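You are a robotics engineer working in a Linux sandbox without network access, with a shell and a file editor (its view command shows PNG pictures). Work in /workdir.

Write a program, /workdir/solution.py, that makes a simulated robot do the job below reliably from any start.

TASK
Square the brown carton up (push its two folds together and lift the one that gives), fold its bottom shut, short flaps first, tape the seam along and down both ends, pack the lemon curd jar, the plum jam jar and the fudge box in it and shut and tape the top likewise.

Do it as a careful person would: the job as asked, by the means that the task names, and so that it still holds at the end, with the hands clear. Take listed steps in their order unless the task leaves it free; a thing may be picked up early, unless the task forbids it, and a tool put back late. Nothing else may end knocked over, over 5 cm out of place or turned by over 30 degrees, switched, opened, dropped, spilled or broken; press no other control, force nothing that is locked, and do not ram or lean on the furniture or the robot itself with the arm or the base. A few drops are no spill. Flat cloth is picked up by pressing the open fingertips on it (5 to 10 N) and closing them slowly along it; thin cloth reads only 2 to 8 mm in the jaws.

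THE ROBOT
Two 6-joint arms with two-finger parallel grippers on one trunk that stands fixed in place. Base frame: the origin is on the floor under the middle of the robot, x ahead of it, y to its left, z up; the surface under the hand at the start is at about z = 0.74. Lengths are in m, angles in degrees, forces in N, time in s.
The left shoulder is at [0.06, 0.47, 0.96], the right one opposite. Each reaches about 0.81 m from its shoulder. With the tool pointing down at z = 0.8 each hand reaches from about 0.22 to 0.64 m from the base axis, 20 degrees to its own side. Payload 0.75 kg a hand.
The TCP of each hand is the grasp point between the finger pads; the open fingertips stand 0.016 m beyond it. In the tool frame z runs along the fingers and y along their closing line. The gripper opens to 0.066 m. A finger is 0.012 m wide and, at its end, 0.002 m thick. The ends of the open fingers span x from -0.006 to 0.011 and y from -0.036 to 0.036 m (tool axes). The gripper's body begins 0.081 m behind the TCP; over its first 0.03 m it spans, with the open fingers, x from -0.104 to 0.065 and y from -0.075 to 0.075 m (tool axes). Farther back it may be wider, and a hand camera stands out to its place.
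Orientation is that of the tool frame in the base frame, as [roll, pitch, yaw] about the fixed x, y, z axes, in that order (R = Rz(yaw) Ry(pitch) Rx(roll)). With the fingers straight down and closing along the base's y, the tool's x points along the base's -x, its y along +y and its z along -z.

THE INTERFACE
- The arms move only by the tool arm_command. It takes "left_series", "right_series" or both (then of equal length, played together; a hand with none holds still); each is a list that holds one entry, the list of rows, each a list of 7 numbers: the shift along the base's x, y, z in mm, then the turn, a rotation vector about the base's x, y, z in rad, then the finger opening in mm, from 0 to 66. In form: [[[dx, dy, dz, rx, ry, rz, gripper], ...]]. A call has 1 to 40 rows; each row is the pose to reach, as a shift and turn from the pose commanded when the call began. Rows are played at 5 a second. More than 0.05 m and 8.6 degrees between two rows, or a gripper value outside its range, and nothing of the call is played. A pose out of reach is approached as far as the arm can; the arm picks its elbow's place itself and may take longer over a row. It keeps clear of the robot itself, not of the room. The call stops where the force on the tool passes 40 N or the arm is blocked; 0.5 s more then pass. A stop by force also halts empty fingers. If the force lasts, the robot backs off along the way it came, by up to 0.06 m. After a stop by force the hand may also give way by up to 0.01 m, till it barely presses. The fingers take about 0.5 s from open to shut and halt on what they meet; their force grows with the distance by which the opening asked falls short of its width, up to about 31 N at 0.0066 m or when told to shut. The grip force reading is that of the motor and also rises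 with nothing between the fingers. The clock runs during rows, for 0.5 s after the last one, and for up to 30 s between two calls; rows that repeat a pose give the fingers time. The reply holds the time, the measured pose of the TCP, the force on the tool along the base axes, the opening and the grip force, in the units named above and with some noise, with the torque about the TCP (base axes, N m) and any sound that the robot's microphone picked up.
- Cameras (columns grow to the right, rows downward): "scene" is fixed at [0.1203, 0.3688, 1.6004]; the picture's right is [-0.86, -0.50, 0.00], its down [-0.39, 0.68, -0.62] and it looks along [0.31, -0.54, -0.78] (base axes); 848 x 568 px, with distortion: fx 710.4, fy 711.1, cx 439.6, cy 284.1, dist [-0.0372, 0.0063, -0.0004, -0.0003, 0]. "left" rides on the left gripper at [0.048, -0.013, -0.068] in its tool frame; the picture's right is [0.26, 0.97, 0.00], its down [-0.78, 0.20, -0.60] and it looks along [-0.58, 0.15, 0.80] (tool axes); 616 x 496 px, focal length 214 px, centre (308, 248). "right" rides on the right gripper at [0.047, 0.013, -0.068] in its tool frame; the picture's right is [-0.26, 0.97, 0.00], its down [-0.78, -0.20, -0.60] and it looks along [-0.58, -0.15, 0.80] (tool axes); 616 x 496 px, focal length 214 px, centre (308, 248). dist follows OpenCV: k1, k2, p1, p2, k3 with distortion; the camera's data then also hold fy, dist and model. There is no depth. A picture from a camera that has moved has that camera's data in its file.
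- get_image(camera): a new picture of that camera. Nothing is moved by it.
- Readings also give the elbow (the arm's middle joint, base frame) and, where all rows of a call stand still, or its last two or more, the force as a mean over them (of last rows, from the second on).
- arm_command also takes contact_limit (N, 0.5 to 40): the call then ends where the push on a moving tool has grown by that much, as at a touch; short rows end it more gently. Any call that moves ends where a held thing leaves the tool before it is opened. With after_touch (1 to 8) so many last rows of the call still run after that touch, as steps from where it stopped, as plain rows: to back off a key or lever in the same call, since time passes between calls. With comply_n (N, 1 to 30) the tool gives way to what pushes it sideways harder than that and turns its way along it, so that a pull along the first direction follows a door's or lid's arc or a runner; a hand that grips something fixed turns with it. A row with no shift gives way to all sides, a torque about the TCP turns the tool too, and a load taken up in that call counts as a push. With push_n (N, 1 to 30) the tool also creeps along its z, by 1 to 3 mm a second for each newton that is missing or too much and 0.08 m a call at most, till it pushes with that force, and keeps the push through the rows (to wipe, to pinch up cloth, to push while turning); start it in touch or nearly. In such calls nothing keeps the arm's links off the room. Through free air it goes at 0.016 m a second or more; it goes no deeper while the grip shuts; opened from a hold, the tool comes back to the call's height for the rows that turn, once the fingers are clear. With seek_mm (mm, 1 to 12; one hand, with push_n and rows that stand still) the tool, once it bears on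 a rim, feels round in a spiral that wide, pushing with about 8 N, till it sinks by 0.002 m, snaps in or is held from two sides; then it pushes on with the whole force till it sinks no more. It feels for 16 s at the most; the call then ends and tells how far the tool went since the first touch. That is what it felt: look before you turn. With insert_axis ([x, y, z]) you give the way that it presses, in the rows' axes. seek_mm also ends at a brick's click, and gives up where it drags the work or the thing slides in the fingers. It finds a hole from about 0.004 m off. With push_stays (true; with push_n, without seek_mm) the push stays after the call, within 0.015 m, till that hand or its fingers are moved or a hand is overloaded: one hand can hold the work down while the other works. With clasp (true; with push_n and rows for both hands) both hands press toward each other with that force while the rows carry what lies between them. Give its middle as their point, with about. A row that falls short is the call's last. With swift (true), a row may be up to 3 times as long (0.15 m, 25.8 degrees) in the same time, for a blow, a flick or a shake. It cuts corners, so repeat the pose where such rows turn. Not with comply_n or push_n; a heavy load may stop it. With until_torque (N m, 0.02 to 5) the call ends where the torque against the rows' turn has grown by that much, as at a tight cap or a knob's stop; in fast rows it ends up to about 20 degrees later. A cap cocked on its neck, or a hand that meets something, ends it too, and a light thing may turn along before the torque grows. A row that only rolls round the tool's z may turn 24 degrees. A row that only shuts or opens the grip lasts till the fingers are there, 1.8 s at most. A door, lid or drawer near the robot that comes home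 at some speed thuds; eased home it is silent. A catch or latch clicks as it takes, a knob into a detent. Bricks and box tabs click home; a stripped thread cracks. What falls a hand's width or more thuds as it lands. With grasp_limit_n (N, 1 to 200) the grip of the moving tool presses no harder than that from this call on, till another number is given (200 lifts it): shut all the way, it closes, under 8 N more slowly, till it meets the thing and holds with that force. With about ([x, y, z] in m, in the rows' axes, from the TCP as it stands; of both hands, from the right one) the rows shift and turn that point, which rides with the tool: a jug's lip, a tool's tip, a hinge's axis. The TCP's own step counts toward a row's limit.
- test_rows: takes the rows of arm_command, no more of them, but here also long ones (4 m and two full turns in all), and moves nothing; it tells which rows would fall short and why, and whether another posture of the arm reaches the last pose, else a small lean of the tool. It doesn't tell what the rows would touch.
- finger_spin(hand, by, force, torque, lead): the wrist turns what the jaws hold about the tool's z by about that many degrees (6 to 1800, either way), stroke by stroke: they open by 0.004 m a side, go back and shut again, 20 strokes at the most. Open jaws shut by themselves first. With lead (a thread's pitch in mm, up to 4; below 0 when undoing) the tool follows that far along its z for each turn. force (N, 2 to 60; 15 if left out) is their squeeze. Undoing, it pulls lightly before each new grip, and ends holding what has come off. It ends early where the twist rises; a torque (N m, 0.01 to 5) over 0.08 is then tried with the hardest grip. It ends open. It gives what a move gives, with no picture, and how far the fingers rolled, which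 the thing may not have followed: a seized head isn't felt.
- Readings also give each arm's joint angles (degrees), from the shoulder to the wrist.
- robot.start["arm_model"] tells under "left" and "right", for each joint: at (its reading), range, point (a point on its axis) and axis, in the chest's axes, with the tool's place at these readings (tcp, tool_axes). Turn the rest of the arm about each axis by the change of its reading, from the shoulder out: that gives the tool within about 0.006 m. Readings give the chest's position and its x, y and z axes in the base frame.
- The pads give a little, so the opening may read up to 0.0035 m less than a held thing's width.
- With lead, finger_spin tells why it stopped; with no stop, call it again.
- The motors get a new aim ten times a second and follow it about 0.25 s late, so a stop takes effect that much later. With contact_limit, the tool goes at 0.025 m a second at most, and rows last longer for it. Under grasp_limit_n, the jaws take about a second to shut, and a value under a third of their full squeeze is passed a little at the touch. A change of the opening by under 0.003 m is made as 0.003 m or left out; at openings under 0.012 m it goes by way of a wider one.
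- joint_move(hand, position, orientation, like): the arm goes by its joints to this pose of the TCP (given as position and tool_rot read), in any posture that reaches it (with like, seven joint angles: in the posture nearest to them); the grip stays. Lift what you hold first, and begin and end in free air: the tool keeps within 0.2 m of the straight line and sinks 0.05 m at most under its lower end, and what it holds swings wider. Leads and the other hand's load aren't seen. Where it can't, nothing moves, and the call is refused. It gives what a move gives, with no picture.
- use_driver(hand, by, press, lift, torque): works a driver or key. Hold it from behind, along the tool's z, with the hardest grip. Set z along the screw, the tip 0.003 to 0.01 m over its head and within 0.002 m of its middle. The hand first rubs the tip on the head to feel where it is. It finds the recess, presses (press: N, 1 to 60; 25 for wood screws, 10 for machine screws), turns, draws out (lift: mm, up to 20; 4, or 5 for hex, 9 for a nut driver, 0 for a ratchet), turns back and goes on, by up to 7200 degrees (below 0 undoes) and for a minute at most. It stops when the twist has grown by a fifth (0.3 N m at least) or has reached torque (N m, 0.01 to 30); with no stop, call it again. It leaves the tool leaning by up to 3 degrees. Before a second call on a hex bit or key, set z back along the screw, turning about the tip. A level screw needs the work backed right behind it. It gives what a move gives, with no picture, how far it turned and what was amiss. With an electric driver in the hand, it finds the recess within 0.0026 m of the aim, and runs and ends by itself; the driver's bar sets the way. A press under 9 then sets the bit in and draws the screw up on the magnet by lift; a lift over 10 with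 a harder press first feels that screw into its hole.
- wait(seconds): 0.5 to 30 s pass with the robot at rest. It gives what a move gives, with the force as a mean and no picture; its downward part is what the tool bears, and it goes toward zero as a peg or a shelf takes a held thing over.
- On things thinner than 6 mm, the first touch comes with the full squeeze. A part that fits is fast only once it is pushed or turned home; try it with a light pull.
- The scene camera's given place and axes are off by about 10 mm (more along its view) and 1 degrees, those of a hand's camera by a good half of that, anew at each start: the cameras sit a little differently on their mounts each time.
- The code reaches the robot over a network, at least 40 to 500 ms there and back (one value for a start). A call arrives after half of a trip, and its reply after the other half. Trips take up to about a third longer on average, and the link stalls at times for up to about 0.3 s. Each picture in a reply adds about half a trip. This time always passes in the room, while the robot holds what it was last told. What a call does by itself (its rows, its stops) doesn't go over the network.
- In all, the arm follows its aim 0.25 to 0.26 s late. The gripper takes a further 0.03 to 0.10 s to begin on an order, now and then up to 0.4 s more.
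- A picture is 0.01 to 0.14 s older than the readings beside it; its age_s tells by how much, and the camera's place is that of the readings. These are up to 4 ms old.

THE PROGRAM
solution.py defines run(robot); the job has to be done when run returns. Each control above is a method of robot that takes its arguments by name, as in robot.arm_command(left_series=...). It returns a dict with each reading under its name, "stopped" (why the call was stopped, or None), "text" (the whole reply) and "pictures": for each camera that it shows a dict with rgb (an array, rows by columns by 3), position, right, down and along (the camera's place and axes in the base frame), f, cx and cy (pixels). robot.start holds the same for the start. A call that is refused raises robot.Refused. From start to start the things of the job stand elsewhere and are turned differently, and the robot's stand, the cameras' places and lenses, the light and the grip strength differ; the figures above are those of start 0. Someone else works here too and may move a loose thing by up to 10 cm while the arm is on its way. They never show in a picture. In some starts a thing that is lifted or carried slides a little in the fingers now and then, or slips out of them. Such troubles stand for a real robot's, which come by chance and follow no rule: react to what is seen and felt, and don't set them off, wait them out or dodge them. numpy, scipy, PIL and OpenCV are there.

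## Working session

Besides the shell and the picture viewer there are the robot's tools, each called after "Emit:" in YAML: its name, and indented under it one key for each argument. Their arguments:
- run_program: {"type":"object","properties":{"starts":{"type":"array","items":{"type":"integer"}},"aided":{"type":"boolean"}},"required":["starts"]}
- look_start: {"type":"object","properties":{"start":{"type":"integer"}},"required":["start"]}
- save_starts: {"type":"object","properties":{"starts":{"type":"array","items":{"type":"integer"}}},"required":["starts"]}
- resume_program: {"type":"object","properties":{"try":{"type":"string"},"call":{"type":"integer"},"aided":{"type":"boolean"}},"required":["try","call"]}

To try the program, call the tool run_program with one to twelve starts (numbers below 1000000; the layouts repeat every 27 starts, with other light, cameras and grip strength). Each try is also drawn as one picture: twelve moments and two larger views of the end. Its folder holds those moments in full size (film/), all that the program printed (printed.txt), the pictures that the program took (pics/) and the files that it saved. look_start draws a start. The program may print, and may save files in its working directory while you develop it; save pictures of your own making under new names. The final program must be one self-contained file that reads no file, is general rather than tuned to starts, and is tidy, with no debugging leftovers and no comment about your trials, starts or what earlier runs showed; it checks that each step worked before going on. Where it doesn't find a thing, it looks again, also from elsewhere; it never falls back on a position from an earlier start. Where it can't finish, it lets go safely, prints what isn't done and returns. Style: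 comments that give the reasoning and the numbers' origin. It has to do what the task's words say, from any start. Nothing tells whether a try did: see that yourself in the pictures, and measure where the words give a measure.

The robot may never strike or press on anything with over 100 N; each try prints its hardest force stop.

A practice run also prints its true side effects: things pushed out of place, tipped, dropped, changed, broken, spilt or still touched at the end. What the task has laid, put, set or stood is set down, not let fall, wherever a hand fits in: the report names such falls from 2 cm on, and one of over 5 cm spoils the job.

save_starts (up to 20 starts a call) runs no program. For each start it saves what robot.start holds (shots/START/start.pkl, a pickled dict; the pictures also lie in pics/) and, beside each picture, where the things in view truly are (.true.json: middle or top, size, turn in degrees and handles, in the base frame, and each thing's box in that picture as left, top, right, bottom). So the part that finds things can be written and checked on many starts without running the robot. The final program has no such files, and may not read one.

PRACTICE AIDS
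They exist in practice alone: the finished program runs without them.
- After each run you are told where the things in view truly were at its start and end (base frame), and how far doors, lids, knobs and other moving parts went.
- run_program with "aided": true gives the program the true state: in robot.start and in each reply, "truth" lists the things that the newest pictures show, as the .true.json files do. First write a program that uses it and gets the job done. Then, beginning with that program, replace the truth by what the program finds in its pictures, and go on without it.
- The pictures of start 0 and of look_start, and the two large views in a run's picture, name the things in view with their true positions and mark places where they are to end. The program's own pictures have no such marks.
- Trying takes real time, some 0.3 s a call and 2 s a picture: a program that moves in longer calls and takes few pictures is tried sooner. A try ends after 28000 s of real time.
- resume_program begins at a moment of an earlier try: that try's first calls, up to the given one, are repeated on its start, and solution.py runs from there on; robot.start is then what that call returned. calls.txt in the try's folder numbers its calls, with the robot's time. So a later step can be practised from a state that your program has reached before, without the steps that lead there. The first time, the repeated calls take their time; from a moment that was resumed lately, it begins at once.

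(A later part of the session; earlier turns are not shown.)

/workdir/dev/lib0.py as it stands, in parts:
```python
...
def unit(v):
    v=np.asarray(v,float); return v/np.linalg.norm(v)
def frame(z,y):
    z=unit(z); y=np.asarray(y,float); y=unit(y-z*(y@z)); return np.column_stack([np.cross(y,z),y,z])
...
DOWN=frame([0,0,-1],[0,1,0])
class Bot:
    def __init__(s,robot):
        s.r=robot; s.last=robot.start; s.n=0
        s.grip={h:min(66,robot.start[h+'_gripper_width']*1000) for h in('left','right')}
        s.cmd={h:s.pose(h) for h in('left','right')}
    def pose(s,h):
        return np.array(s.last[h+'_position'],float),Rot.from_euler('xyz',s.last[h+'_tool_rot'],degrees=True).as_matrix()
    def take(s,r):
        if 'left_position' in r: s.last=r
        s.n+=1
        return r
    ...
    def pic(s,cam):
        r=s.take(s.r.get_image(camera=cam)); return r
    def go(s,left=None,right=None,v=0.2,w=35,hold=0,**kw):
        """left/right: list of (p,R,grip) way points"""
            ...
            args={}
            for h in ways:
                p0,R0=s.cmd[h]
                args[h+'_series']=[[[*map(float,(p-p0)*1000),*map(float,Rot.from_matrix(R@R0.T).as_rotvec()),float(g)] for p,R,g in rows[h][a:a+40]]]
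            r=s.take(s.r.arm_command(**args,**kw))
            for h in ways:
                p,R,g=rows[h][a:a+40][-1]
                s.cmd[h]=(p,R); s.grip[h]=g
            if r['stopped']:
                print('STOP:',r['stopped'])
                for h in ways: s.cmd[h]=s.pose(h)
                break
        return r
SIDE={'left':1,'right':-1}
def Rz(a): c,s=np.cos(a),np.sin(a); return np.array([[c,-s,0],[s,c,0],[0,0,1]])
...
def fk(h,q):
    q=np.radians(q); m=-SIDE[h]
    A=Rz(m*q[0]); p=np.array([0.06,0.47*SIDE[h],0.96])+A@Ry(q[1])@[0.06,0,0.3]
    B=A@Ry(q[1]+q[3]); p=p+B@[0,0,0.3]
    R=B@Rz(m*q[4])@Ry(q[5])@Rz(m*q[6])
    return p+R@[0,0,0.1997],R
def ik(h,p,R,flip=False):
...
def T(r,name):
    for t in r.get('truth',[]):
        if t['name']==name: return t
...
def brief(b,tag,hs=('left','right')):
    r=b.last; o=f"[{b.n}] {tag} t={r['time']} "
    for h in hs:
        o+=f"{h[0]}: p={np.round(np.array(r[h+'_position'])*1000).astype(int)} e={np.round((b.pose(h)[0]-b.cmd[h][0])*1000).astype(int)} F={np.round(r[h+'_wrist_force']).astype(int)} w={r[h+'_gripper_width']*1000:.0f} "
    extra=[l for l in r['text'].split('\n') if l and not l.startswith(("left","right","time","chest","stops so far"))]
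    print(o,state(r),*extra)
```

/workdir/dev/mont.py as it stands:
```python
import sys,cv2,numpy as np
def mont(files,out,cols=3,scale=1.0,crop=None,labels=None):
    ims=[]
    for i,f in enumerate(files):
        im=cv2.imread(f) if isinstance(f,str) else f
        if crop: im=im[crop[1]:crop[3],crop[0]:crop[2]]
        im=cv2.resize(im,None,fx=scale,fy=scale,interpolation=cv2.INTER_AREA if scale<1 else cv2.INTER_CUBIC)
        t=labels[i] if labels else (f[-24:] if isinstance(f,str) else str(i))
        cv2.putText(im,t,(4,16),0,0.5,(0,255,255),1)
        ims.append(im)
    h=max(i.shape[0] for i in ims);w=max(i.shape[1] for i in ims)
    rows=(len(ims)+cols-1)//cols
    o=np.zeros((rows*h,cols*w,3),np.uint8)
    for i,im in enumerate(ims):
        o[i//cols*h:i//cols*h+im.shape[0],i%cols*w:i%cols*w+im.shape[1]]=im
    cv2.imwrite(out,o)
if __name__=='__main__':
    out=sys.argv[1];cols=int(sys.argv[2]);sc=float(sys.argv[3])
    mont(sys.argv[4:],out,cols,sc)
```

View /workdir/v/a.png

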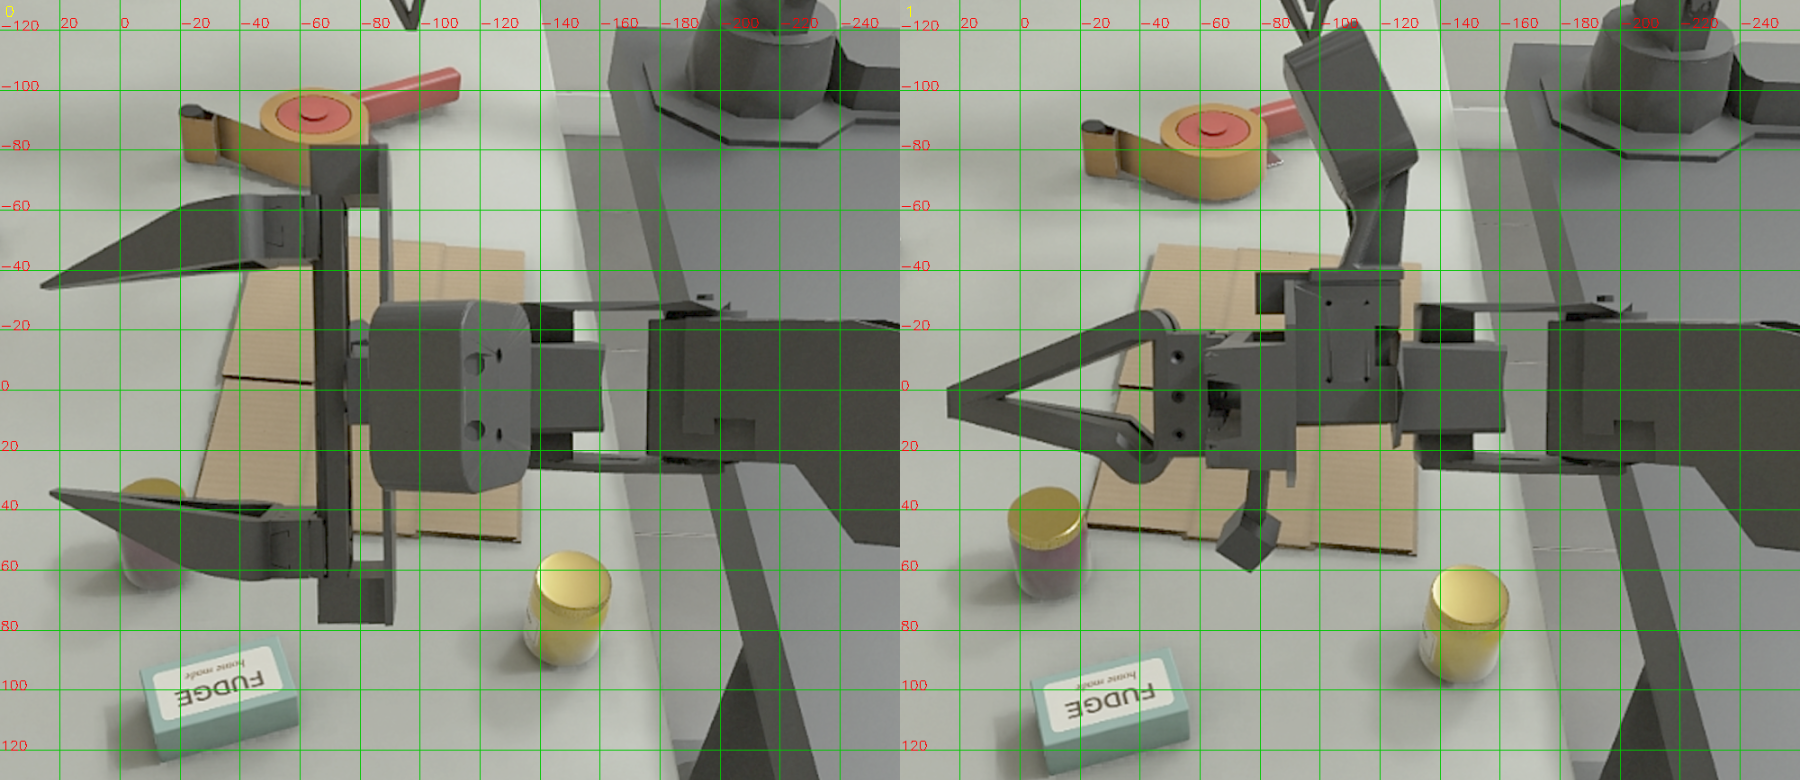

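Emit:
run_program:
  starts: [1]
  aided: true

```text
start 1: the program ran to its end; ended at 37 s after 27 calls; force stops 0; side effects: none; picture: runs/005_start1/film.png
truly, at the start (base frame, m): brown carton middle [0.43, -0.069, 0.742], turned -94.0 degrees; lemon curd jar middle [0.292, 0.128, 0.772], turned 56.0 degrees; brown carton inside top [0.388, -0.065, 0.818], turned -94.0 degrees; plum jam jar middle [0.575, 0.067, 0.772], turned -2.0 degrees; fudge box middle [0.52, 0.192, 0.757], turned 19.0 degrees; brown carton back bottom flap middle [0.333, -0.212, 0.751], turned to 0.0 degrees (shut 90.0, open 0.0); brown carton front bottom flap middle [0.344, -0.062, 0.742], turned to 0.0 degrees (shut 90.0, open 0.0); brown carton back wall middle [0.419, -0.218, 0.751], turned to 178.0 degrees (shut 90.0, open 0.0); brown carton left bottom flap middle [0.35, -0.032, 0.748], turned to 0.0 degrees (shut 90.0, open 0.0); brown carton left wall middle [0.432, -0.039, 0.748], turned to 2.0 degrees (shut 90.0, open 0.0); brown carton back top flap middle [0.505, -0.225, 0.751], turned to 0.0 degrees (shut 90.0, open 0.0); brown carton front top flap middle [0.516, -0.075, 0.742], turned to 0.0 degrees (shut 90.0, open 0.0); brown carton left top flap middle [0.515, -0.045, 0.748], turned to 0.0 degrees (shut 90.0, open 0.0); red tape gun middle [0.464, -0.499, 0.769], turned 31.0 degrees
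truly, at the end (base frame, m): brown carton middle [0.43, -0.056, 0.742], turned -95.0 degrees; lemon curd jar middle [0.292, 0.128, 0.772], turned 56.0 degrees; brown carton inside top [0.388, -0.052, 0.818], turned -95.0 degrees; plum jam jar middle [0.575, 0.067, 0.772], turned -2.0 degrees; fudge box middle [0.52, 0.192, 0.757], turned 19.0 degrees; brown carton left wall middle [0.433, -0.026, 0.748], turned to 2.0 degrees (shut 90.0, open 0.0); brown carton left bottom flap middle [0.351, -0.018, 0.748], turned to 0.0 degrees (shut 90.0, open 0.0); brown carton left top flap middle [0.515, -0.033, 0.748], turned to 0.0 degrees (shut 90.0, open 0.0); brown carton front bottom flap middle [0.344, -0.048, 0.742], turned to 0.0 degrees (shut 90.0, open 0.0); brown carton front top flap middle [0.516, -0.063, 0.742], turned to 0.0 degrees (shut 90.0, open 0.0); brown carton back wall middle [0.417, -0.205, 0.751], turned to 178.0 degrees (shut 90.0, open 0.0); brown carton back top flap middle [0.502, -0.213, 0.751], turned to 0.1 degrees (shut 90.0, open 0.0); brown carton back bottom flap middle [0.331, -0.197, 0.751], turned to 0.1 degrees (shut 90.0, open 0.0); red tape gun middle [0.464, -0.499, 0.769], turned 31.0 degrees
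truly, parts that move: brown carton back bottom flap turns from 90 (shut) to 0 (open) degrees: 0 at the start, 0 to 0.1 on the way, 0.1 at the end; brown carton front bottom flap turns from 90 (shut) to 0 (open) degrees: 0 at the start, 0 to 0 on the way, 0 at the end; brown carton back wall turns from 90 (shut) to 0 (open) degrees: 178 at the start, 178 to 178 on the way, 178 at the end; brown carton left bottom flap turns from 90 (shut) to 0 (open) degrees: 0 at the start, 0 to 0 on the way, 0 at the end; brown carton left wall turns from 90 (shut) to 0 (open) degrees: 2 at the start, 2 to 2 on the way, 2 at the end; brown carton back top flap turns from 90 (shut) to 0 (open) degrees: 0 at the start, 0 to 0.1 on the way, 0.1 at the end; brown carton front top flap turns from 90 (shut) to 0 (open) degrees: 0 at the start, 0 to 0 on the way, 0 at the end; brown carton left top flap turns from 90 (shut) to 0 (open) degrees: 0 at the start, 0 to 0 on the way, 0 at the end
 l: p=[435  56 762] e=[-3  3  4] F=[-8  8  9] w=65 r: p=[ 411 -310  765] e=[-2 -9 -5] F=[ 5 -2 -5] w=66  C[0.432, -0.055, 0.744] yaw-96.0 tilt1 lw=2 bw=178 lbf=0 ltf=0 btf=0 fbf=0 bbf=0 ftf=0 
[11] al 10 t=15.4 l: p=[436  56 762] e=[-3  3  4] F=[-8  8  9] w=66 r: p=[ 410 -310  773] e=[ -4 -10  -6] F=[ 4 -2 -6] w=66  C[0.431, -0.055, 0.746] yaw-96.0 tilt2 lw=2 bw=178 lbf=0 ltf=0 btf=0 fbf=0 bbf=0 ftf=0 
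[12] al 15 t=16.6 l: p=[436  56 762] e=[-3  3  4] F=[-7  8  9] w=65 r: p=[ 409 -309  784] e=[ -5 -11  -7] F=[ 0 -4 -5] w=66  C[0.43, -0.055, 0.749] yaw-96.0 tilt4 lw=2 bw=178 lbf=0 ltf=0 btf=0 fbf=0 bbf=0 ftf=0 
[13] al 20 t=17.8 l: p=[436  56 762] e=[-3  3  4] F=[-7  8  8] w=66 r: p=[ 410 -307  794] e=[ -4 -13  -8] F=[ 0 -4 -6] w=66  C[0.43, -0.055, 0.752] yaw-95.0 tilt6 lw=2 bw=178 lbf=0 ltf=0 btf=0 fbf=0 bbf=0 ftf=0 
[14] al 30 t=19.1 l: p=[436  56 762] e=[-3  3  4] F=[-7  6  8] w=65 r: p=[ 408 -288  817] e=[-7 -4 -7] F=[ 1 -1 -5] w=66  C[0.43, -0.056, 0.742] yaw-95.0 tilt0 lw=2 bw=178 lbf=0 ltf=0 btf=0 bbf=0 fbf=0 ftf=0 
[16] al 45 t=21.1 l: p=[436  56 762] e=[-3  3  4] F=[-8  7  8] w=65 r: p=[ 410 -267  843] e=[-6 -4 -9] F=[ 1  1 -5] w=66  C[0.43, -0.056, 0.742] yaw-95.0 tilt0 lw=2 bw=178 lbf=0 ltf=0 btf=0 fbf=0 bbf=0 ftf=0 
[17] al 60 t=22.7 l: p=[436  56 762] e=[-3  3  4] F=[-7  6  9] w=65 r: p=[ 415 -238  870] e=[-4 -4 -4] F=[-3 -2 -2] w=66  C[0.43, -0.056, 0.742] yaw-95.0 tilt0 lw=2 lbf=0 ltf=0 bw=178 fbf=0 ftf=0 btf=0 bbf=0 
[19] al 75 t=24.7 l: p=[436  56 762] e=[-3  3  4] F=[-7  8  8] w=65 r: p=[ 418 -204  888] e=[-3 -2  0] F=[-6 -5 -1] w=66  C[0.43, -0.056, 0.742] yaw-95.0 tilt0 lw=2 lbf=0 ltf=0 bw=178 fbf=0 ftf=0 btf=0 bbf=0 
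[20] al 90 t=26.3 l: p=[436  56 762] e=[-3  3  4] F=[-7  7  9] w=65 r: p=[ 421 -168  892] e=[-2 -2  0] F=[-6 -6 -1] w=66  C[0.43, -0.056, 0.742] yaw-95.0 tilt0 lw=2 lbf=0 ltf=0 fbf=0 bw=178 ftf=0 btf=0 bbf=0 
[21] al 100 t=27.6 l: p=[436  56 762] e=[-2  3  4] F=[-7  7  9] w=65 r: p=[ 423 -145  890] e=[-2 -2  0] F=[-7 -6 -1] w=66  C[0.43, -0.056, 0.742] yaw-95.0 tilt0 lw=2 lbf=0 ltf=0 fbf=0 ftf=0 bw=178 btf=0 bbf=0 
[23] off t=31.4 l: p=[436  55 762] e=[-2  3  4] F=[-8  8  9] w=65 r: p=[ 414 -261  906] e=[-2  2 -4] F=[ 9  4 -1] w=66  C[0.43, -0.056, 0.742] yaw-95.0 tilt0 lw=2 lbf=0 ltf=0 fbf=0 ftf=0 bw=178 btf=0 bbf=0 
[24] wait t=35.2 l: p=[436  55 762] e=[-2  3  4] F=[-7  6  9] w=65 r: p=[ 414 -261  906] e=[-3  2 -4] F=[ 6  4 -1] w=66  C[0.43, -0.056, 0.742] yaw-95.0 tilt0 lw=2 lbf=0 ltf=0 fbf=0 ftf=0 bw=178 btf=0 bbf=0
```

```bash
cd /workdir; cat > dev/e3.py <<'E'
def run(robot):
    b=Bot(robot)
    C=T(robot.start,'brown carton'); c=np.array(C['centre']); a=np.radians(C['yaw'])
    u=np.array([np.cos(a),np.sin(a),0]); Z=np.array([0,0,1.]); n=np.cross(Z,u); c[2]=0.74
    LF=c-0.105*u; H=c+0.105*u; RF=H+0.15*u
    th=np.radians(45)
    RL=frame(u*np.sin(th)-Z*np.cos(th),n)
    RR=frame(-Z,-n)
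    tipL=RL@[0.009,0,0.016]; tipR=RR@[0.007,0,0.016]
    pl=LF-0.012*u-tipL; pr=RF+0.02*u-tipR
    b.go(left=[(pl+0.15*Z,RL),(pl+0.03*Z,RL)],right=[(pr+0.15*Z,RR),(pr+0.03*Z,RR)]); brief(b,'above')
    b.go(left=(pl+0.000*Z,RL),right=(pr-0.002*Z,RR),v=0.03); brief(b,f'down')
    b.pic('scene')
    for d in (0.04,0.05,0.06,0.07,0.08,0.09):
        b.go(right=(pr-0.000*Z-d*u,RR),v=0.03); brief(b,f'in {d}')
        if b.last['right_wrist_force']@u>18: break
    b.pic('right')
    p0=b.cmd['right'][0]
    for al in (3,6,10,15,20,30,45,60,75,90,100):
        t=p0+0.15*(u*(np.cos(np.radians(al))-1)+Z*np.sin(np.radians(al)))+u*0.02*min(1,al/45)
        b.go(right=(t,RR),v=0.05); brief(b,f'al {al}')
        if al in (30,60,100): b.pic('scene')
    b.go(right=(b.cmd['right'][0]+0.12*u+0.02*Z,RR),v=0.05); brief(b,f'off')
    b.take(robot.wait(seconds=3)); brief(b,'wait')
    b.pic('scene'); b.pic('left'); b.pic('right')
    print('\n'*1500)
E
cat dev/lib0.py dev/e3.py > solution.py
```

```text
(no output)
```

Emit:
run_program:
  starts: [1]
  aided: true

```text
start 1: the program ran to its end; ended at 41 s after 27 calls; force stops 0; side effects: none; picture: runs/006_start1/film.png
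truly, at the start (base frame, m): brown carton middle [0.43, -0.069, 0.742], turned -94.0 degrees; lemon curd jar middle [0.292, 0.128, 0.772], turned 56.0 degrees; brown carton inside top [0.388, -0.065, 0.818], turned -94.0 degrees; plum jam jar middle [0.575, 0.067, 0.772], turned -2.0 degrees; fudge box middle [0.52, 0.192, 0.757], turned 19.0 degrees; brown carton back bottom flap middle [0.333, -0.212, 0.751], turned to 0.0 degrees (shut 90.0, open 0.0); brown carton front bottom flap middle [0.344, -0.062, 0.742], turned to 0.0 degrees (shut 90.0, open 0.0); brown carton back wall middle [0.419, -0.218, 0.751], turned to 178.0 degrees (shut 90.0, open 0.0); brown carton left bottom flap middle [0.35, -0.032, 0.748], turned to 0.0 degrees (shut 90.0, open 0.0); brown carton left wall middle [0.432, -0.039, 0.748], turned to 2.0 degrees (shut 90.0, open 0.0); brown carton back top flap middle [0.505, -0.225, 0.751], turned to 0.0 degrees (shut 90.0, open 0.0); brown carton front top flap middle [0.516, -0.075, 0.742], turned to 0.0 degrees (shut 90.0, open 0.0); brown carton left top flap middle [0.515, -0.045, 0.748], turned to 0.0 degrees (shut 90.0, open 0.0); red tape gun middle [0.464, -0.499, 0.769], turned 31.0 degrees
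truly, at the end (base frame, m): brown carton middle [0.509, 0.035, 0.742], turned -98.0 degrees; brown carton inside top [0.467, 0.041, 0.819], turned -98.0 degrees; plum jam jar middle [0.6, 0.157, 0.772], turned 11.0 degrees; fudge box middle [0.549, 0.239, 0.757], turned 19.0 degrees; brown carton left wall middle [0.513, 0.065, 0.748], turned to 2.0 degrees (shut 90.0, open 0.0); brown carton left bottom flap middle [0.431, 0.077, 0.748], turned to 0.2 degrees (shut 90.0, open 0.0); brown carton left top flap middle [0.594, 0.053, 0.748], turned to 0.4 degrees (shut 90.0, open 0.0); brown carton front bottom flap middle [0.423, 0.048, 0.742], turned to 0.0 degrees (shut 90.0, open 0.0); brown carton front top flap middle [0.594, 0.023, 0.742], turned to -0.1 degrees (shut 90.0, open 0.0); brown carton right wall middle [0.482, -0.143, 0.744], turned to 2.0 degrees (shut 90.0, open 0.0); red tape gun middle [0.464, -0.499, 0.769], turned 31.0 degrees; brown carton right top flap middle [0.564, -0.155, 0.745], turned to 0.1 degrees (shut 90.0, open 0.0); brown carton back wall middle [0.487, -0.113, 0.751], turned to 178.0 degrees (shut 90.0, open 0.0); brown carton back top flap middle [0.572, -0.126, 0.751], turned to 0.3 degrees (shut 90.0, open 0.0); brown carton back bottom flap middle [0.401, -0.101, 0.751], turned to 0.3 degrees (shut 90.0, open 0.0)
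truly, parts that move: brown carton back bottom flap turns from 90 (shut) to 0 (open) degrees: 0 at the start, 0 to 0.3 on the way, 0.3 at the end; brown carton front bottom flap turns from 90 (shut) to 0 (open) degrees: 0 at the start, 0 to 0.1 on the way, 0 at the end; brown carton back wall turns from 90 (shut) to 0 (open) degrees: 178 at the start, 178 to 178 on the way, 178 at the end; brown carton left bottom flap turns from 90 (shut) to 0 (open) degrees: 0 at the start, 0 to 0.2 on the way, 0.2 at the end; brown carton left wall turns from 90 (shut) to 0 (open) degrees: 2 at the start, 2 to 2 on the way, 2 at the end; brown carton back top flap turns from 90 (shut) to 0 (open) degrees: 0 at the start, 0 to 0.3 on the way, 0.3 at the end; brown carton front top flap turns from 90 (shut) to 0 (open) degrees: 0 at the start, -0.1 to 0.3 on the way, -0.1 at the end; brown carton left top flap turns from 90 (shut) to 0 (open) degrees: 0 at the start, 0 to 0.4 on the way, 0.4 at the end
 was blocked (hand on something outside); the commanded pose is now the measured one
STOP: stopped in row 12 (right hand): the arm was blocked (hand on something outside); the commanded pose is now the measured one
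[21] al 100 t=32.2 l: p=[521 157 763] e=[ 83 105   5] F=[-4  2  4] w=66 r: p=[ 469 -177  910] e=[0 0 0] F=[2 0 1] w=66  C[0.51, 0.047, 0.784] yaw-98.0 tilt24 rw=2 lw=2 bw=178 rbf=0 lbf=0 ltf=0 bbf=0 fbf=0 btf=0 ftf=0  stopped in row 12 (right hand): the arm was blocked (hand on something outside); the commanded pose is now the measured one
[23] off t=35.9 l: p=[522 158 763] e=[ 83 105   5] F=[-2  1  1] w=66 r: p=[ 461 -294  927] e=[ 0  2 -3] F=[10  4  0] w=66  C[0.509, 0.035, 0.742] yaw-98.0 tilt0 lw=2 lbf=0 ltf=0 fbf=0 ftf=-0 rw=2 rbf=0 bw=178 btf=0 bbf=0 
[24] wait t=39.7 l: p=[522 157 763] e=[ 83 105   6] F=[-1  1  1] w=66 r: p=[ 460 -294  927] e=[ 0  2 -3] F=[8 3 0] w=66  C[0.509, 0.035, 0.742] yaw-98.0 tilt0 lw=2 lbf=0 ltf=0 fbf=0 ftf=-0 rw=2 rbf=0 bw=178 btf=0 bbf=0
```

```bash
cd /workdir; cat > dev/last.sh <<'E'
#!/bin/bash
ls -d /workdir/runs/*/ | sort | tail -${1:-1}
E
chmod +x dev/last.sh; d=$(dev/last.sh); grep -v '^$' $d/printed.txt | cut -c1-220;  python3 dev/mont.py v/a.png 3 0.6 $(ls $d/pics/*.png | sed -n '5,12p')
```

```text
[1] above t=4.3 l: p=[436  54 790] e=[-3  1  2] F=[-3  2  2] w=66 r: p=[ 409 -336  794] e=[-3  0  8] F=[2 0 3] w=66  C[0.43, -0.069, 0.742] yaw-94.0 tilt0 lw=2 bw=178 lbf=0 ltf=0 bbf=0 btf=0 fbf=0 ftf=0 
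[2] down t=6.3 l: p=[434  55 762] e=[-5  3  4] F=[-10   8  11] w=65 r: p=[ 409 -336  760] e=[-3  0  5] F=[0 0 3] w=66  C[0.43, -0.069, 0.742] yaw-94.0 tilt0 lw=2 bw=178 lbf=0 ltf=0 bbf=0 btf=0 fbf=0 ftf=0 
[4] in 0.04 t=8.8 l: p=[437  57 762] e=[-1  4  4] F=[-6  7  7] w=66 r: p=[ 412 -309  758] e=[ -2 -13   2] F=[-8 -8  8] w=66  C[0.432, -0.055, 0.742] yaw-94.0 tilt0 lw=2 bw=178 lbf=0 ltf=0 bbf=0 btf=0 fbf=0 ftf=0 
[5] in 0.05 t=10.0 l: p=[442  61 762] e=[4 9 4] F=[-5  8  8] w=66 r: p=[ 414 -304  758] e=[  0 -18   2] F=[ -9 -11   9] w=66  C[0.436, -0.049, 0.742] yaw-94.0 tilt0 lw=2 bw=178 lbf=0 ltf=0 bbf=0 btf=0 fbf=0 ftf=0 
[6] in 0.06 t=11.2 l: p=[444  63 762] e=[ 5 10  4] F=[-5  9  8] w=66 r: p=[ 416 -302  758] e=[  1 -25   2] F=[-10 -15   8] w=66  C[0.438, -0.048, 0.742] yaw-94.0 tilt0 lw=2 bw=178 lbf=0 ltf=0 bbf=0 btf=0 fbf=0 ftf=0 
[7] in 0.07 t=12.4 l: p=[447  66 762] e=[ 9 13  4] F=[-5 10 10] w=66 r: p=[ 420 -299  758] e=[  3 -32   2] F=[-11 -18  11] w=66  C[0.441, -0.045, 0.742] yaw-94.0 tilt0 lw=2 bw=178 lbf=0 ltf=0 bbf=0 btf=0 fbf=0 ftf=0 
[9] al 3 t=13.8 l: p=[447  66 762] e=[ 9 13  4] F=[-4 10 10] w=66 r: p=[ 419 -298  758] e=[  3 -31  -5] F=[ -1 -14  -2] w=66  C[0.441, -0.045, 0.742] yaw-94.0 tilt0 rw=2 lw=2 bw=178 rbf=0 lbf=0 ltf=0 bbf=0 btf=0 fbf=0 ft
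[10] al 6 t=14.7 l: p=[448  66 762] e=[ 9 13  4] F=[-3 10 10] w=66 r: p=[ 416 -298  761] e=[  0 -30 -10] F=[  1 -11  -5] w=66  C[0.441, -0.044, 0.742] yaw-95.0 tilt0 rw=2 lw=2 bw=178 rbf=0 lbf=0 ltf=0 bbf=0 btf=0 fbf=0 f
[11] al 10 t=15.9 l: p=[448  66 762] e=[ 9 14  4] F=[-6 10 10] w=66 r: p=[ 416 -297  771] e=[  0 -29 -11] F=[ -1 -12  -6] w=66  C[0.441, -0.044, 0.745] yaw-95.0 tilt2 rw=2 lw=2 bw=178 rbf=0 lbf=0 ltf=0 bbf=0 btf=0 fbf=0 
[12] al 15 t=17.1 l: p=[448  66 762] e=[10 14  4] F=[-4  9  9] w=66 r: p=[ 416 -296  785] e=[  0 -28 -10] F=[ -1 -11  -5] w=66  C[0.441, -0.044, 0.749] yaw-95.0 tilt4 rw=2 lw=2 bw=178 rbf=0 lbf=0 ltf=0 bbf=0 btf=0 fbf=0 
[13] al 20 t=18.2 l: p=[448  67 762] e=[10 14  4] F=[-4 11 10] w=66 r: p=[ 417 -295  797] e=[  1 -28 -10] F=[  0 -12  -4] w=66  C[0.441, -0.044, 0.753] yaw-94.0 tilt6 rw=2 lw=2 bw=178 rbf=0 lbf=0 ltf=0 bbf=0 btf=0 fbf=0 
[14] al 30 t=19.6 l: p=[449  67 762] e=[10 15  4] F=[-4 10  9] w=66 r: p=[ 420 -291  820] e=[  3 -31 -11] F=[ -1 -12  -3] w=66  C[0.442, -0.043, 0.759] yaw-94.0 tilt10 lw=2 rw=2 bw=178 rbf=0 lbf=0 ltf=0 bbf=0 fbf=0 ftf=0
[16] al 45 t=21.6 l: p=[450  68 761] e=[11 16  4] F=[-4 11 10] w=66 r: p=[ 425 -282  851] e=[  7 -40 -11] F=[ -3 -17  -2] w=66  C[0.445, -0.04, 0.768] yaw-93.0 tilt15 lw=2 rw=2 bw=178 rbf=0 lbf=0 ltf=0 bbf=0 fbf=0 ftf=0 
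[17] al 60 t=23.2 l: p=[457  76 762] e=[18 23  4] F=[-4 14 12] w=66 r: p=[ 438 -265  884] e=[ 18 -53  -2] F=[ -9 -25   6] w=66  C[0.454, -0.03, 0.778] yaw-92.0 tilt20 lw=2 rw=2 bw=178 lbf=0 ltf=0 rbf=0 fbf=0 ftf=0 bbf=0 
STOP: stopped in row 4 (right hand): the arm was blocked (hand on something outside); the commanded pose is now the measured one
[19] al 75 t=25.4 l: p=[467  87 762] e=[29 34  4] F=[0 1 0] w=66 r: p=[ 455 -251  898] e=[0 0 0] F=[6 4 0] w=66  C[0.467, -0.018, 0.782] yaw-91.0 tilt22 lw=2 rw=2 lbf=0 ltf=0 bw=178 rbf=0 fbf=0 ftf=0 bbf=0 btf=0  stopped
STOP: stopped in row 12 (right hand): the arm was blocked (hand on something outside); the commanded pose is now the measured one
[20] al 90 t=28.6 l: p=[493 118 762] e=[55 65  5] F=[0 0 2] w=66 r: p=[ 470 -216  912] e=[0 0 0] F=[5 3 0] w=66  C[0.49, 0.013, 0.785] yaw-93.0 tilt25 lw=2 rw=2 lbf=0 bw=178 ltf=0 rbf=0 fbf=0 ftf=0 bbf=0 btf=0  stopped i
STOP: stopped in row 12 (right hand): the arm was blocked (hand on something outside); the commanded pose is now the measured one
[21] al 100 t=32.2 l: p=[521 157 763] e=[ 83 105   5] F=[-4  2  4] w=66 r: p=[ 469 -177  910] e=[0 0 0] F=[2 0 1] w=66  C[0.51, 0.047, 0.784] yaw-98.0 tilt24 rw=2 lw=2 bw=178 rbf=0 lbf=0 ltf=0 bbf=0 fbf=0 btf=0 ftf=0  st
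[23] off t=35.9 l: p=[522 158 763] e=[ 83 105   5] F=[-2  1  1] w=66 r: p=[ 461 -294  927] e=[ 0  2 -3] F=[10  4  0] w=66  C[0.509, 0.035, 0.742] yaw-98.0 tilt0 lw=2 lbf=0 ltf=0 fbf=0 ftf=-0 rw=2 rbf=0 bw=178 btf=0 bbf=0
[24] wait t=39.7 l: p=[522 157 763] e=[ 83 105   6] F=[-1  1  1] w=66 r: p=[ 460 -294  927] e=[ 0  2 -3] F=[8 3 0] w=66  C[0.509, 0.035, 0.742] yaw-98.0 tilt0 lw=2 lbf=0 ltf=0 fbf=0 ftf=-0 rw=2 rbf=0 bw=178 btf=0 bbf=0 
```

```bash
cd /workdir; python3 - <<'E'
import cv2,sys
sys.path.insert(0,'dev')
from mont import mont
d='runs/004_start1/pics/'
ims=[]
for f,(x,y) in (('013_left',(240,160)),('034_left',(230,190)),('044_left',(230,190)),('023_right',(260,180)),('035_right',(230,170)),('045_right',(200,250))):
    im=cv2.imread(d+f+'.png')[y-75:y+75,x-100:x+100]
    im=(255*(im/255.)**0.55).astype('uint8')
    ims.append(im)
mont(ims,'v/a.png',3,3.2)
E
cat > dev/e4.py <<'E'
def look(h,campos,target,up):
    al=unit(np.array(target)-campos); ri=unit(np.cross(al,up)); dn=np.cross(al,ri); s=SIDE[h]
    C=np.column_stack([ri,dn,al])
    T=np.column_stack([[s*0.26,0.97,0],[-0.78,s*0.2,-0.6],[-0.58,s*0.15,0.8]])
    u,_,vt=np.linalg.svd(C@T.T); R=u@vt
    return campos-R@np.array([0.047,-s*0.013,-0.068]),R
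def run(robot):
    b=Bot(robot)
    C=T(robot.start,'brown carton'); c=np.array(C['centre']); a=np.radians(C['yaw'])
    u=np.array([np.cos(a),np.sin(a),0]); Z=np.array([0,0,1.]); n=np.cross(Z,u); c[2]=0.74
    LF=c-0.105*u; H=c+0.105*u; RF=H+0.15*u
    th=np.radians(48)
    R=frame(n*np.sin(th)-Z*np.cos(th),-u)
    for P in (RF+0.02*u-0.07*n,RF+0.045*u-0.03*n,RF-0.07*u-0.11*n):
        p=P+0.045*Z
        b.go(right=[(p+0.08*Z,R),(p,R)]); brief(b,'x'); b.pic('right')
    print('\n'*1500)
E
cat dev/lib0.py dev/e4.py > solution.py
```

```text
(no output)
```

View /workdir/v/a.png

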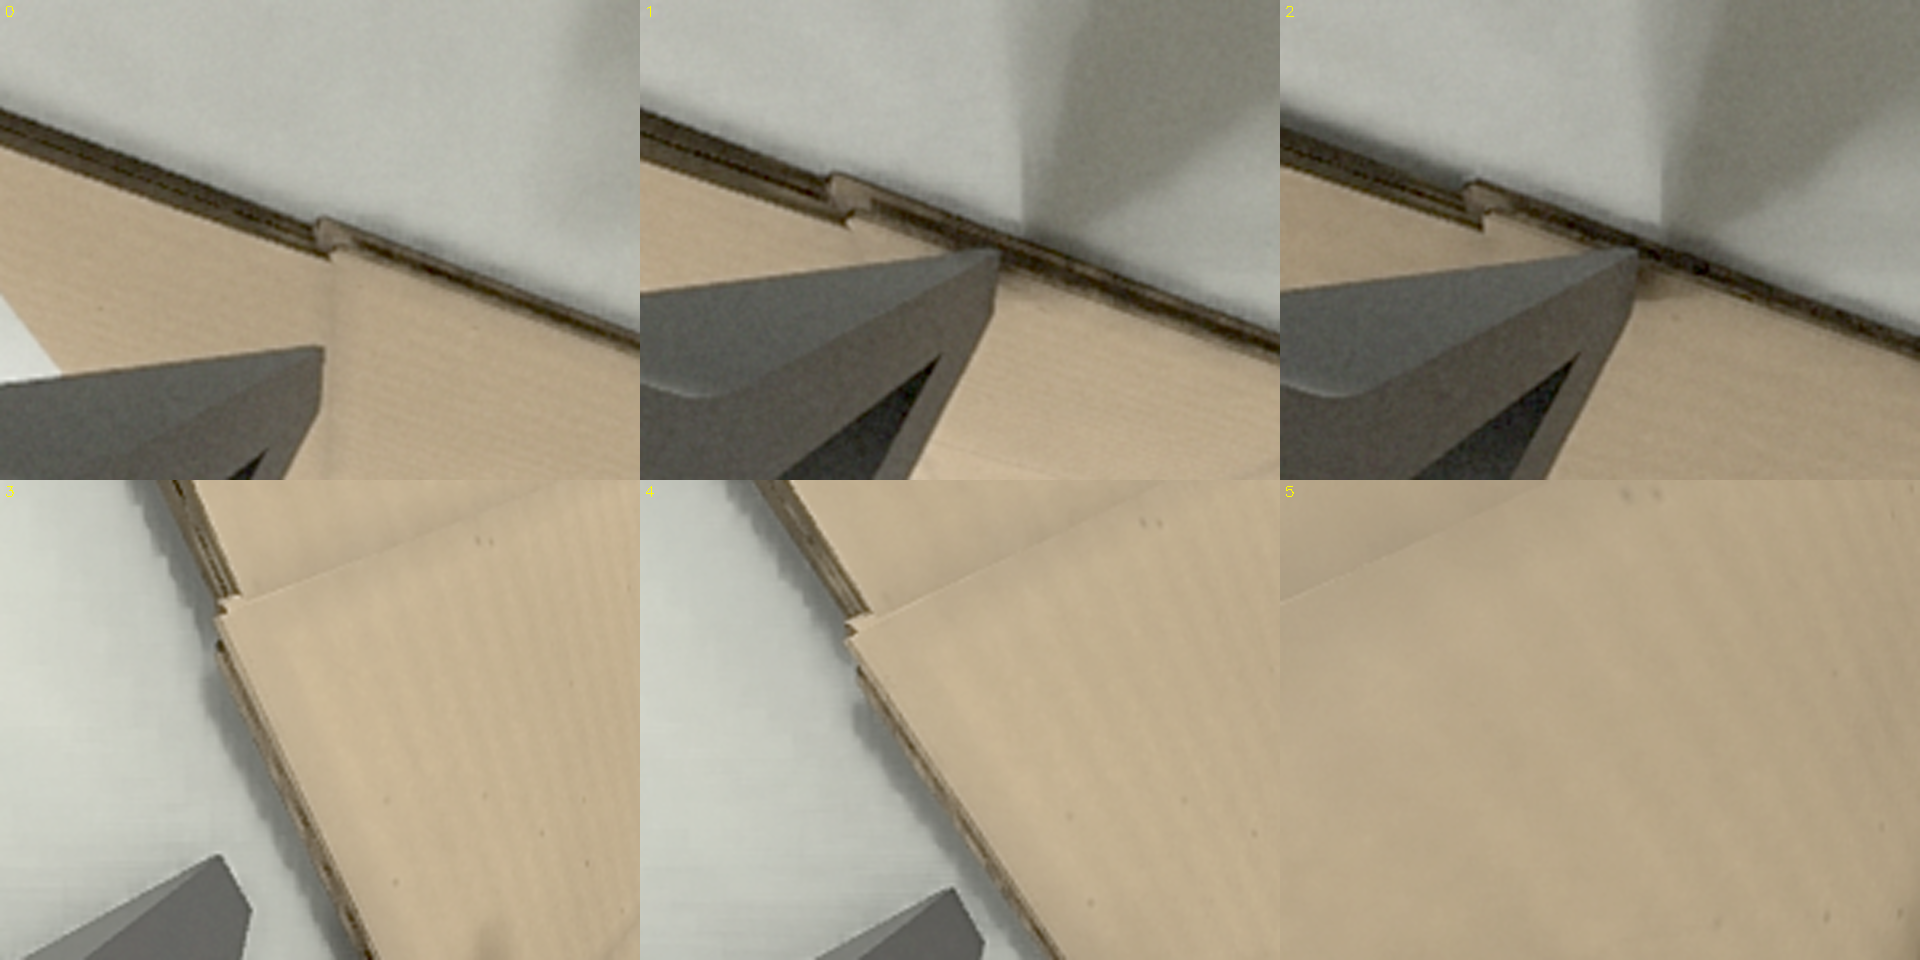

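```bash
cd /workdir; python3 - <<'E'
s=open('dev/lib0.py').read()
s=s.replace("""            if r['stopped']:
                print('STOP:',r['stopped'])
                for h in ways: s.cmd[h]=s.pose(h)
                break""","""            if r['stopped']:
                print('STOP:',r['stopped'])
                for h in SIDE: s.cmd[h]=s.pose(h)
                break
            LOG.append(({k:v for k,v in r.items() if k!='pictures'},dict(s.cmd)))
            pickle.dump(LOG,open('log.pkl','wb'))""")
s=s.replace("class Bot:","LOG=[]\nclass Bot:")
s+='''
def jac(h,q):
    p,R=fk(h,q); J=np.zeros((6,7))
    for i in (0,1,3,4,5,6):
        d=np.array(q,float); d[i]+=0.01; p2,R2=fk(h,d)
        J[:3,i]=(p2-p)/np.radians(.01); J[3:,i]=Rot.from_matrix(R2@R.T).as_rotvec()/np.radians(.01)
    return J
KJ=np.array([65,200,1,150,20,30,10.])
def loaded(h,p,R,F,M=(0,0,0)):
    q=ik(h,p,R); tau=jac(h,q).T@np.r_[F,M]
    return fk(h,q+np.degrees(tau/KJ))
'''
open('dev/lib0.py','w').write(s)
E
cat > dev/e3.py <<'E'
def run(robot):
    b=Bot(robot)
    C=T(robot.start,'brown carton'); c=np.array(C['centre']); a=np.radians(C['yaw'])
    u=np.array([np.cos(a),np.sin(a),0]); Z=np.array([0,0,1.]); n=np.cross(Z,u); c[2]=0.74
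    LF=c-0.105*u; H=c+0.105*u; RF=H+0.15*u
    th=np.radians(10)
    RL=frame(u*np.sin(th)-Z*np.cos(th),n)
    th=np.radians(28)
    RR=frame(-u*np.sin(th)-Z*np.cos(th),-n)
    tipL=RL@[0.003,0,0.016]; tipR=RR@[0.009,0,0.016]
    pl=LF-0.014*u-tipL; pr=RF+0.02*u-tipR
    print(ik('left',pl,RL),ik('right',pr,RR))
    b.go(left=[(pl+0.15*Z,RL),(pl+0.03*Z,RL)],right=[(pr+0.15*Z,RR),(pr+0.03*Z,RR)]); brief(b,'above')
    b.go(left=(pl+0.000*Z,RL),right=(pr-0.002*Z,RR),v=0.03); brief(b,f'down')
    b.pic('scene')
    pl=pl+0.008*u; pr=pr-0.014*u
    for F in (2,5,8,11,14,17,20):
        b.go(left=loaded('left',pl,RL,F*u),right=loaded('right',pr,RR,-F*u),v=0.03); brief(b,f'F {F}')
    b.pic('right'); b.pic('left')
    for al in (3,6,10,15,20,30,45,60,75,90,100):
        t=pr+0.15*(u*(np.cos(np.radians(al))-1)+Z*np.sin(np.radians(al)))
        w=T(b.last,'brown carton left wall')['now']
        if w>8: F=5
        if w<3 and al>15: break
        b.go(left=loaded('left',pl,RL,F*u),right=loaded('right',t,RR,-F*unit(t-pl)),v=0.05); brief(b,f'al {al}')
        if al in (30,60,100): b.pic('scene')
    b.go(left=(pl,RL),right=(t+0.12*u+0.02*Z,RR),v=0.05); brief(b,f'off')
    b.take(robot.wait(seconds=3)); brief(b,'wait')
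    b.pic('scene')
    print('\n'*1500)
E
cat dev/lib0.py dev/e3.py > solution.py
```

```text
(no output)
```

Emit:
run_program:
  starts: [1]
  aided: true

```text
start 1: the program ran to its end; ended at 36 s after 19 calls; force stops 0; side effects: none; picture: runs/007_start1/film.png
truly, at the start (base frame, m): brown carton middle [0.43, -0.069, 0.742], turned -94.0 degrees; lemon curd jar middle [0.292, 0.128, 0.772], turned 56.0 degrees; brown carton inside top [0.388, -0.065, 0.818], turned -94.0 degrees; plum jam jar middle [0.575, 0.067, 0.772], turned -2.0 degrees; fudge box middle [0.52, 0.192, 0.757], turned 19.0 degrees; brown carton back bottom flap middle [0.333, -0.212, 0.751], turned to 0.0 degrees (shut 90.0, open 0.0); brown carton front bottom flap middle [0.344, -0.062, 0.742], turned to 0.0 degrees (shut 90.0, open 0.0); brown carton back wall middle [0.419, -0.218, 0.751], turned to 178.0 degrees (shut 90.0, open 0.0); brown carton left bottom flap middle [0.35, -0.032, 0.748], turned to 0.0 degrees (shut 90.0, open 0.0); brown carton left wall middle [0.432, -0.039, 0.748], turned to 2.0 degrees (shut 90.0, open 0.0); brown carton back top flap middle [0.505, -0.225, 0.751], turned to 0.0 degrees (shut 90.0, open 0.0); brown carton front top flap middle [0.516, -0.075, 0.742], turned to 0.0 degrees (shut 90.0, open 0.0); brown carton left top flap middle [0.515, -0.045, 0.748], turned to 0.0 degrees (shut 90.0, open 0.0); red tape gun middle [0.464, -0.499, 0.769], turned 31.0 degrees
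truly, at the end (base frame, m): brown carton middle [0.426, -0.136, 0.742], turned -81.0 degrees; lemon curd jar middle [0.292, 0.128, 0.772], turned 56.0 degrees; brown carton inside top [0.384, -0.143, 0.818], turned -81.0 degrees; plum jam jar middle [0.575, 0.067, 0.772], turned -2.0 degrees; fudge box middle [0.52, 0.192, 0.757], turned 19.0 degrees; red tape gun middle [0.464, -0.499, 0.769], turned 31.0 degrees; brown carton right bottom flap middle [0.373, -0.327, 0.745], turned to 0.2 degrees (shut 90.0, open 0.0); brown carton left wall middle [0.421, -0.106, 0.748], turned to 2.0 degrees (shut 90.0, open 0.0); brown carton left top flap middle [0.503, -0.093, 0.748], turned to 0.0 degrees (shut 90.0, open 0.0); brown carton right wall middle [0.454, -0.314, 0.744], turned to 2.0 degrees (shut 90.0, open 0.0); brown carton back bottom flap middle [0.364, -0.298, 0.751], turned to 0.1 degrees (shut 90.0, open 0.0); brown carton back wall middle [0.45, -0.284, 0.751], turned to 178.0 degrees (shut 90.0, open 0.0); brown carton front top flap middle [0.511, -0.122, 0.742], turned to 0.1 degrees (shut 90.0, open 0.0); brown carton left bottom flap middle [0.34, -0.119, 0.748], turned to -0.1 degrees (shut 90.0, open 0.0); brown carton front bottom flap middle [0.341, -0.15, 0.742], turned to 0.5 degrees (shut 90.0, open 0.0); brown carton back top flap middle [0.535, -0.27, 0.751], turned to 0.0 degrees (shut 90.0, open 0.0)
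truly, parts that move: brown carton back bottom flap turns from 90 (shut) to 0 (open) degrees: 0 at the start, -0.1 to 0.2 on the way, 0.1 at the end; brown carton front bottom flap turns from 90 (shut) to 0 (open) degrees: 0 at the start, 0 to 0.5 on the way, 0.5 at the end; brown carton back wall turns from 90 (shut) to 0 (open) degrees: 178 at the start, 177.9 to 178 on the way, 178 at the end; brown carton left bottom flap turns from 90 (shut) to 0 (open) degrees: 0 at the start, -0.1 to 0 on the way, -0.1 at the end; brown carton left wall turns from 90 (shut) to 0 (open) degrees: 2 at the start, 2 to 2.1 on the way, 2 at the end; brown carton back top flap turns from 90 (shut) to 0 (open) degrees: 0 at the start, 0 to 0 on the way, 0 at the end; brown carton front top flap turns from 90 (shut) to 0 (open) degrees: 0 at the start, 0 to 0.1 on the way, 0.1 at the end; brown carton left top flap turns from 90 (shut) to 0 (open) degrees: 0 at the start, 0 to 0 on the way, 0 at the end
w 10 (right hand): the arm was blocked (hand on something outside); the commanded pose is now the measured one
[15] al 10 t=26.0 l: p=[382 -34 773] e=[-2  3 -7] F=[-1  1 -2] w=66 r: p=[ 392 -278  787] e=[-4 -2 -7] F=[ 0  0 -5] w=66  C[0.426, -0.136, 0.742] yaw-81.0 tilt0 bbf=0 rbf=0 bw=178 lw=2 rw=2 lbf=-0 fbf=0 ltf=0 btf=0 ftf=0 
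[16] al 15 t=27.1 l: p=[382 -35 774] e=[-2  3 -6] F=[ 0 -1 -2] w=66 r: p=[ 392 -275  799] e=[-3 -1 -7] F=[ 0 -1 -5] w=66  C[0.426, -0.136, 0.742] yaw-81.0 tilt0 bbf=0 rbf=0 bw=178 lw=2 rw=2 lbf=-0 fbf=0 ltf=0 btf=0 ftf=0 
[17] off t=31.3 l: p=[425  27 759] e=[-13 -15   3] F=[-1 -4 -1] w=66 r: p=[ 400 -436  825] e=[-4  4 -5] F=[ 0  0 -5] w=66  C[0.426, -0.136, 0.742] yaw-81.0 tilt0 rbf=0 lw=2 ltf=0 rw=2 bbf=0 lbf=-0 bw=178 ftf=0 fbf=0 btf=0 
[18] wait t=35.1 l: p=[434  37 759] e=[-3 -5  3] F=[-1 -1  1] w=66 r: p=[ 402 -436  826] e=[-2  4 -4] F=[ 4 -1 -3] w=66  C[0.426, -0.136, 0.742] yaw-81.0 tilt0 rbf=0 lw=2 ltf=0 rw=2 bbf=0 bw=178 ftf=0 lbf=-0 fbf=0 btf=0
```

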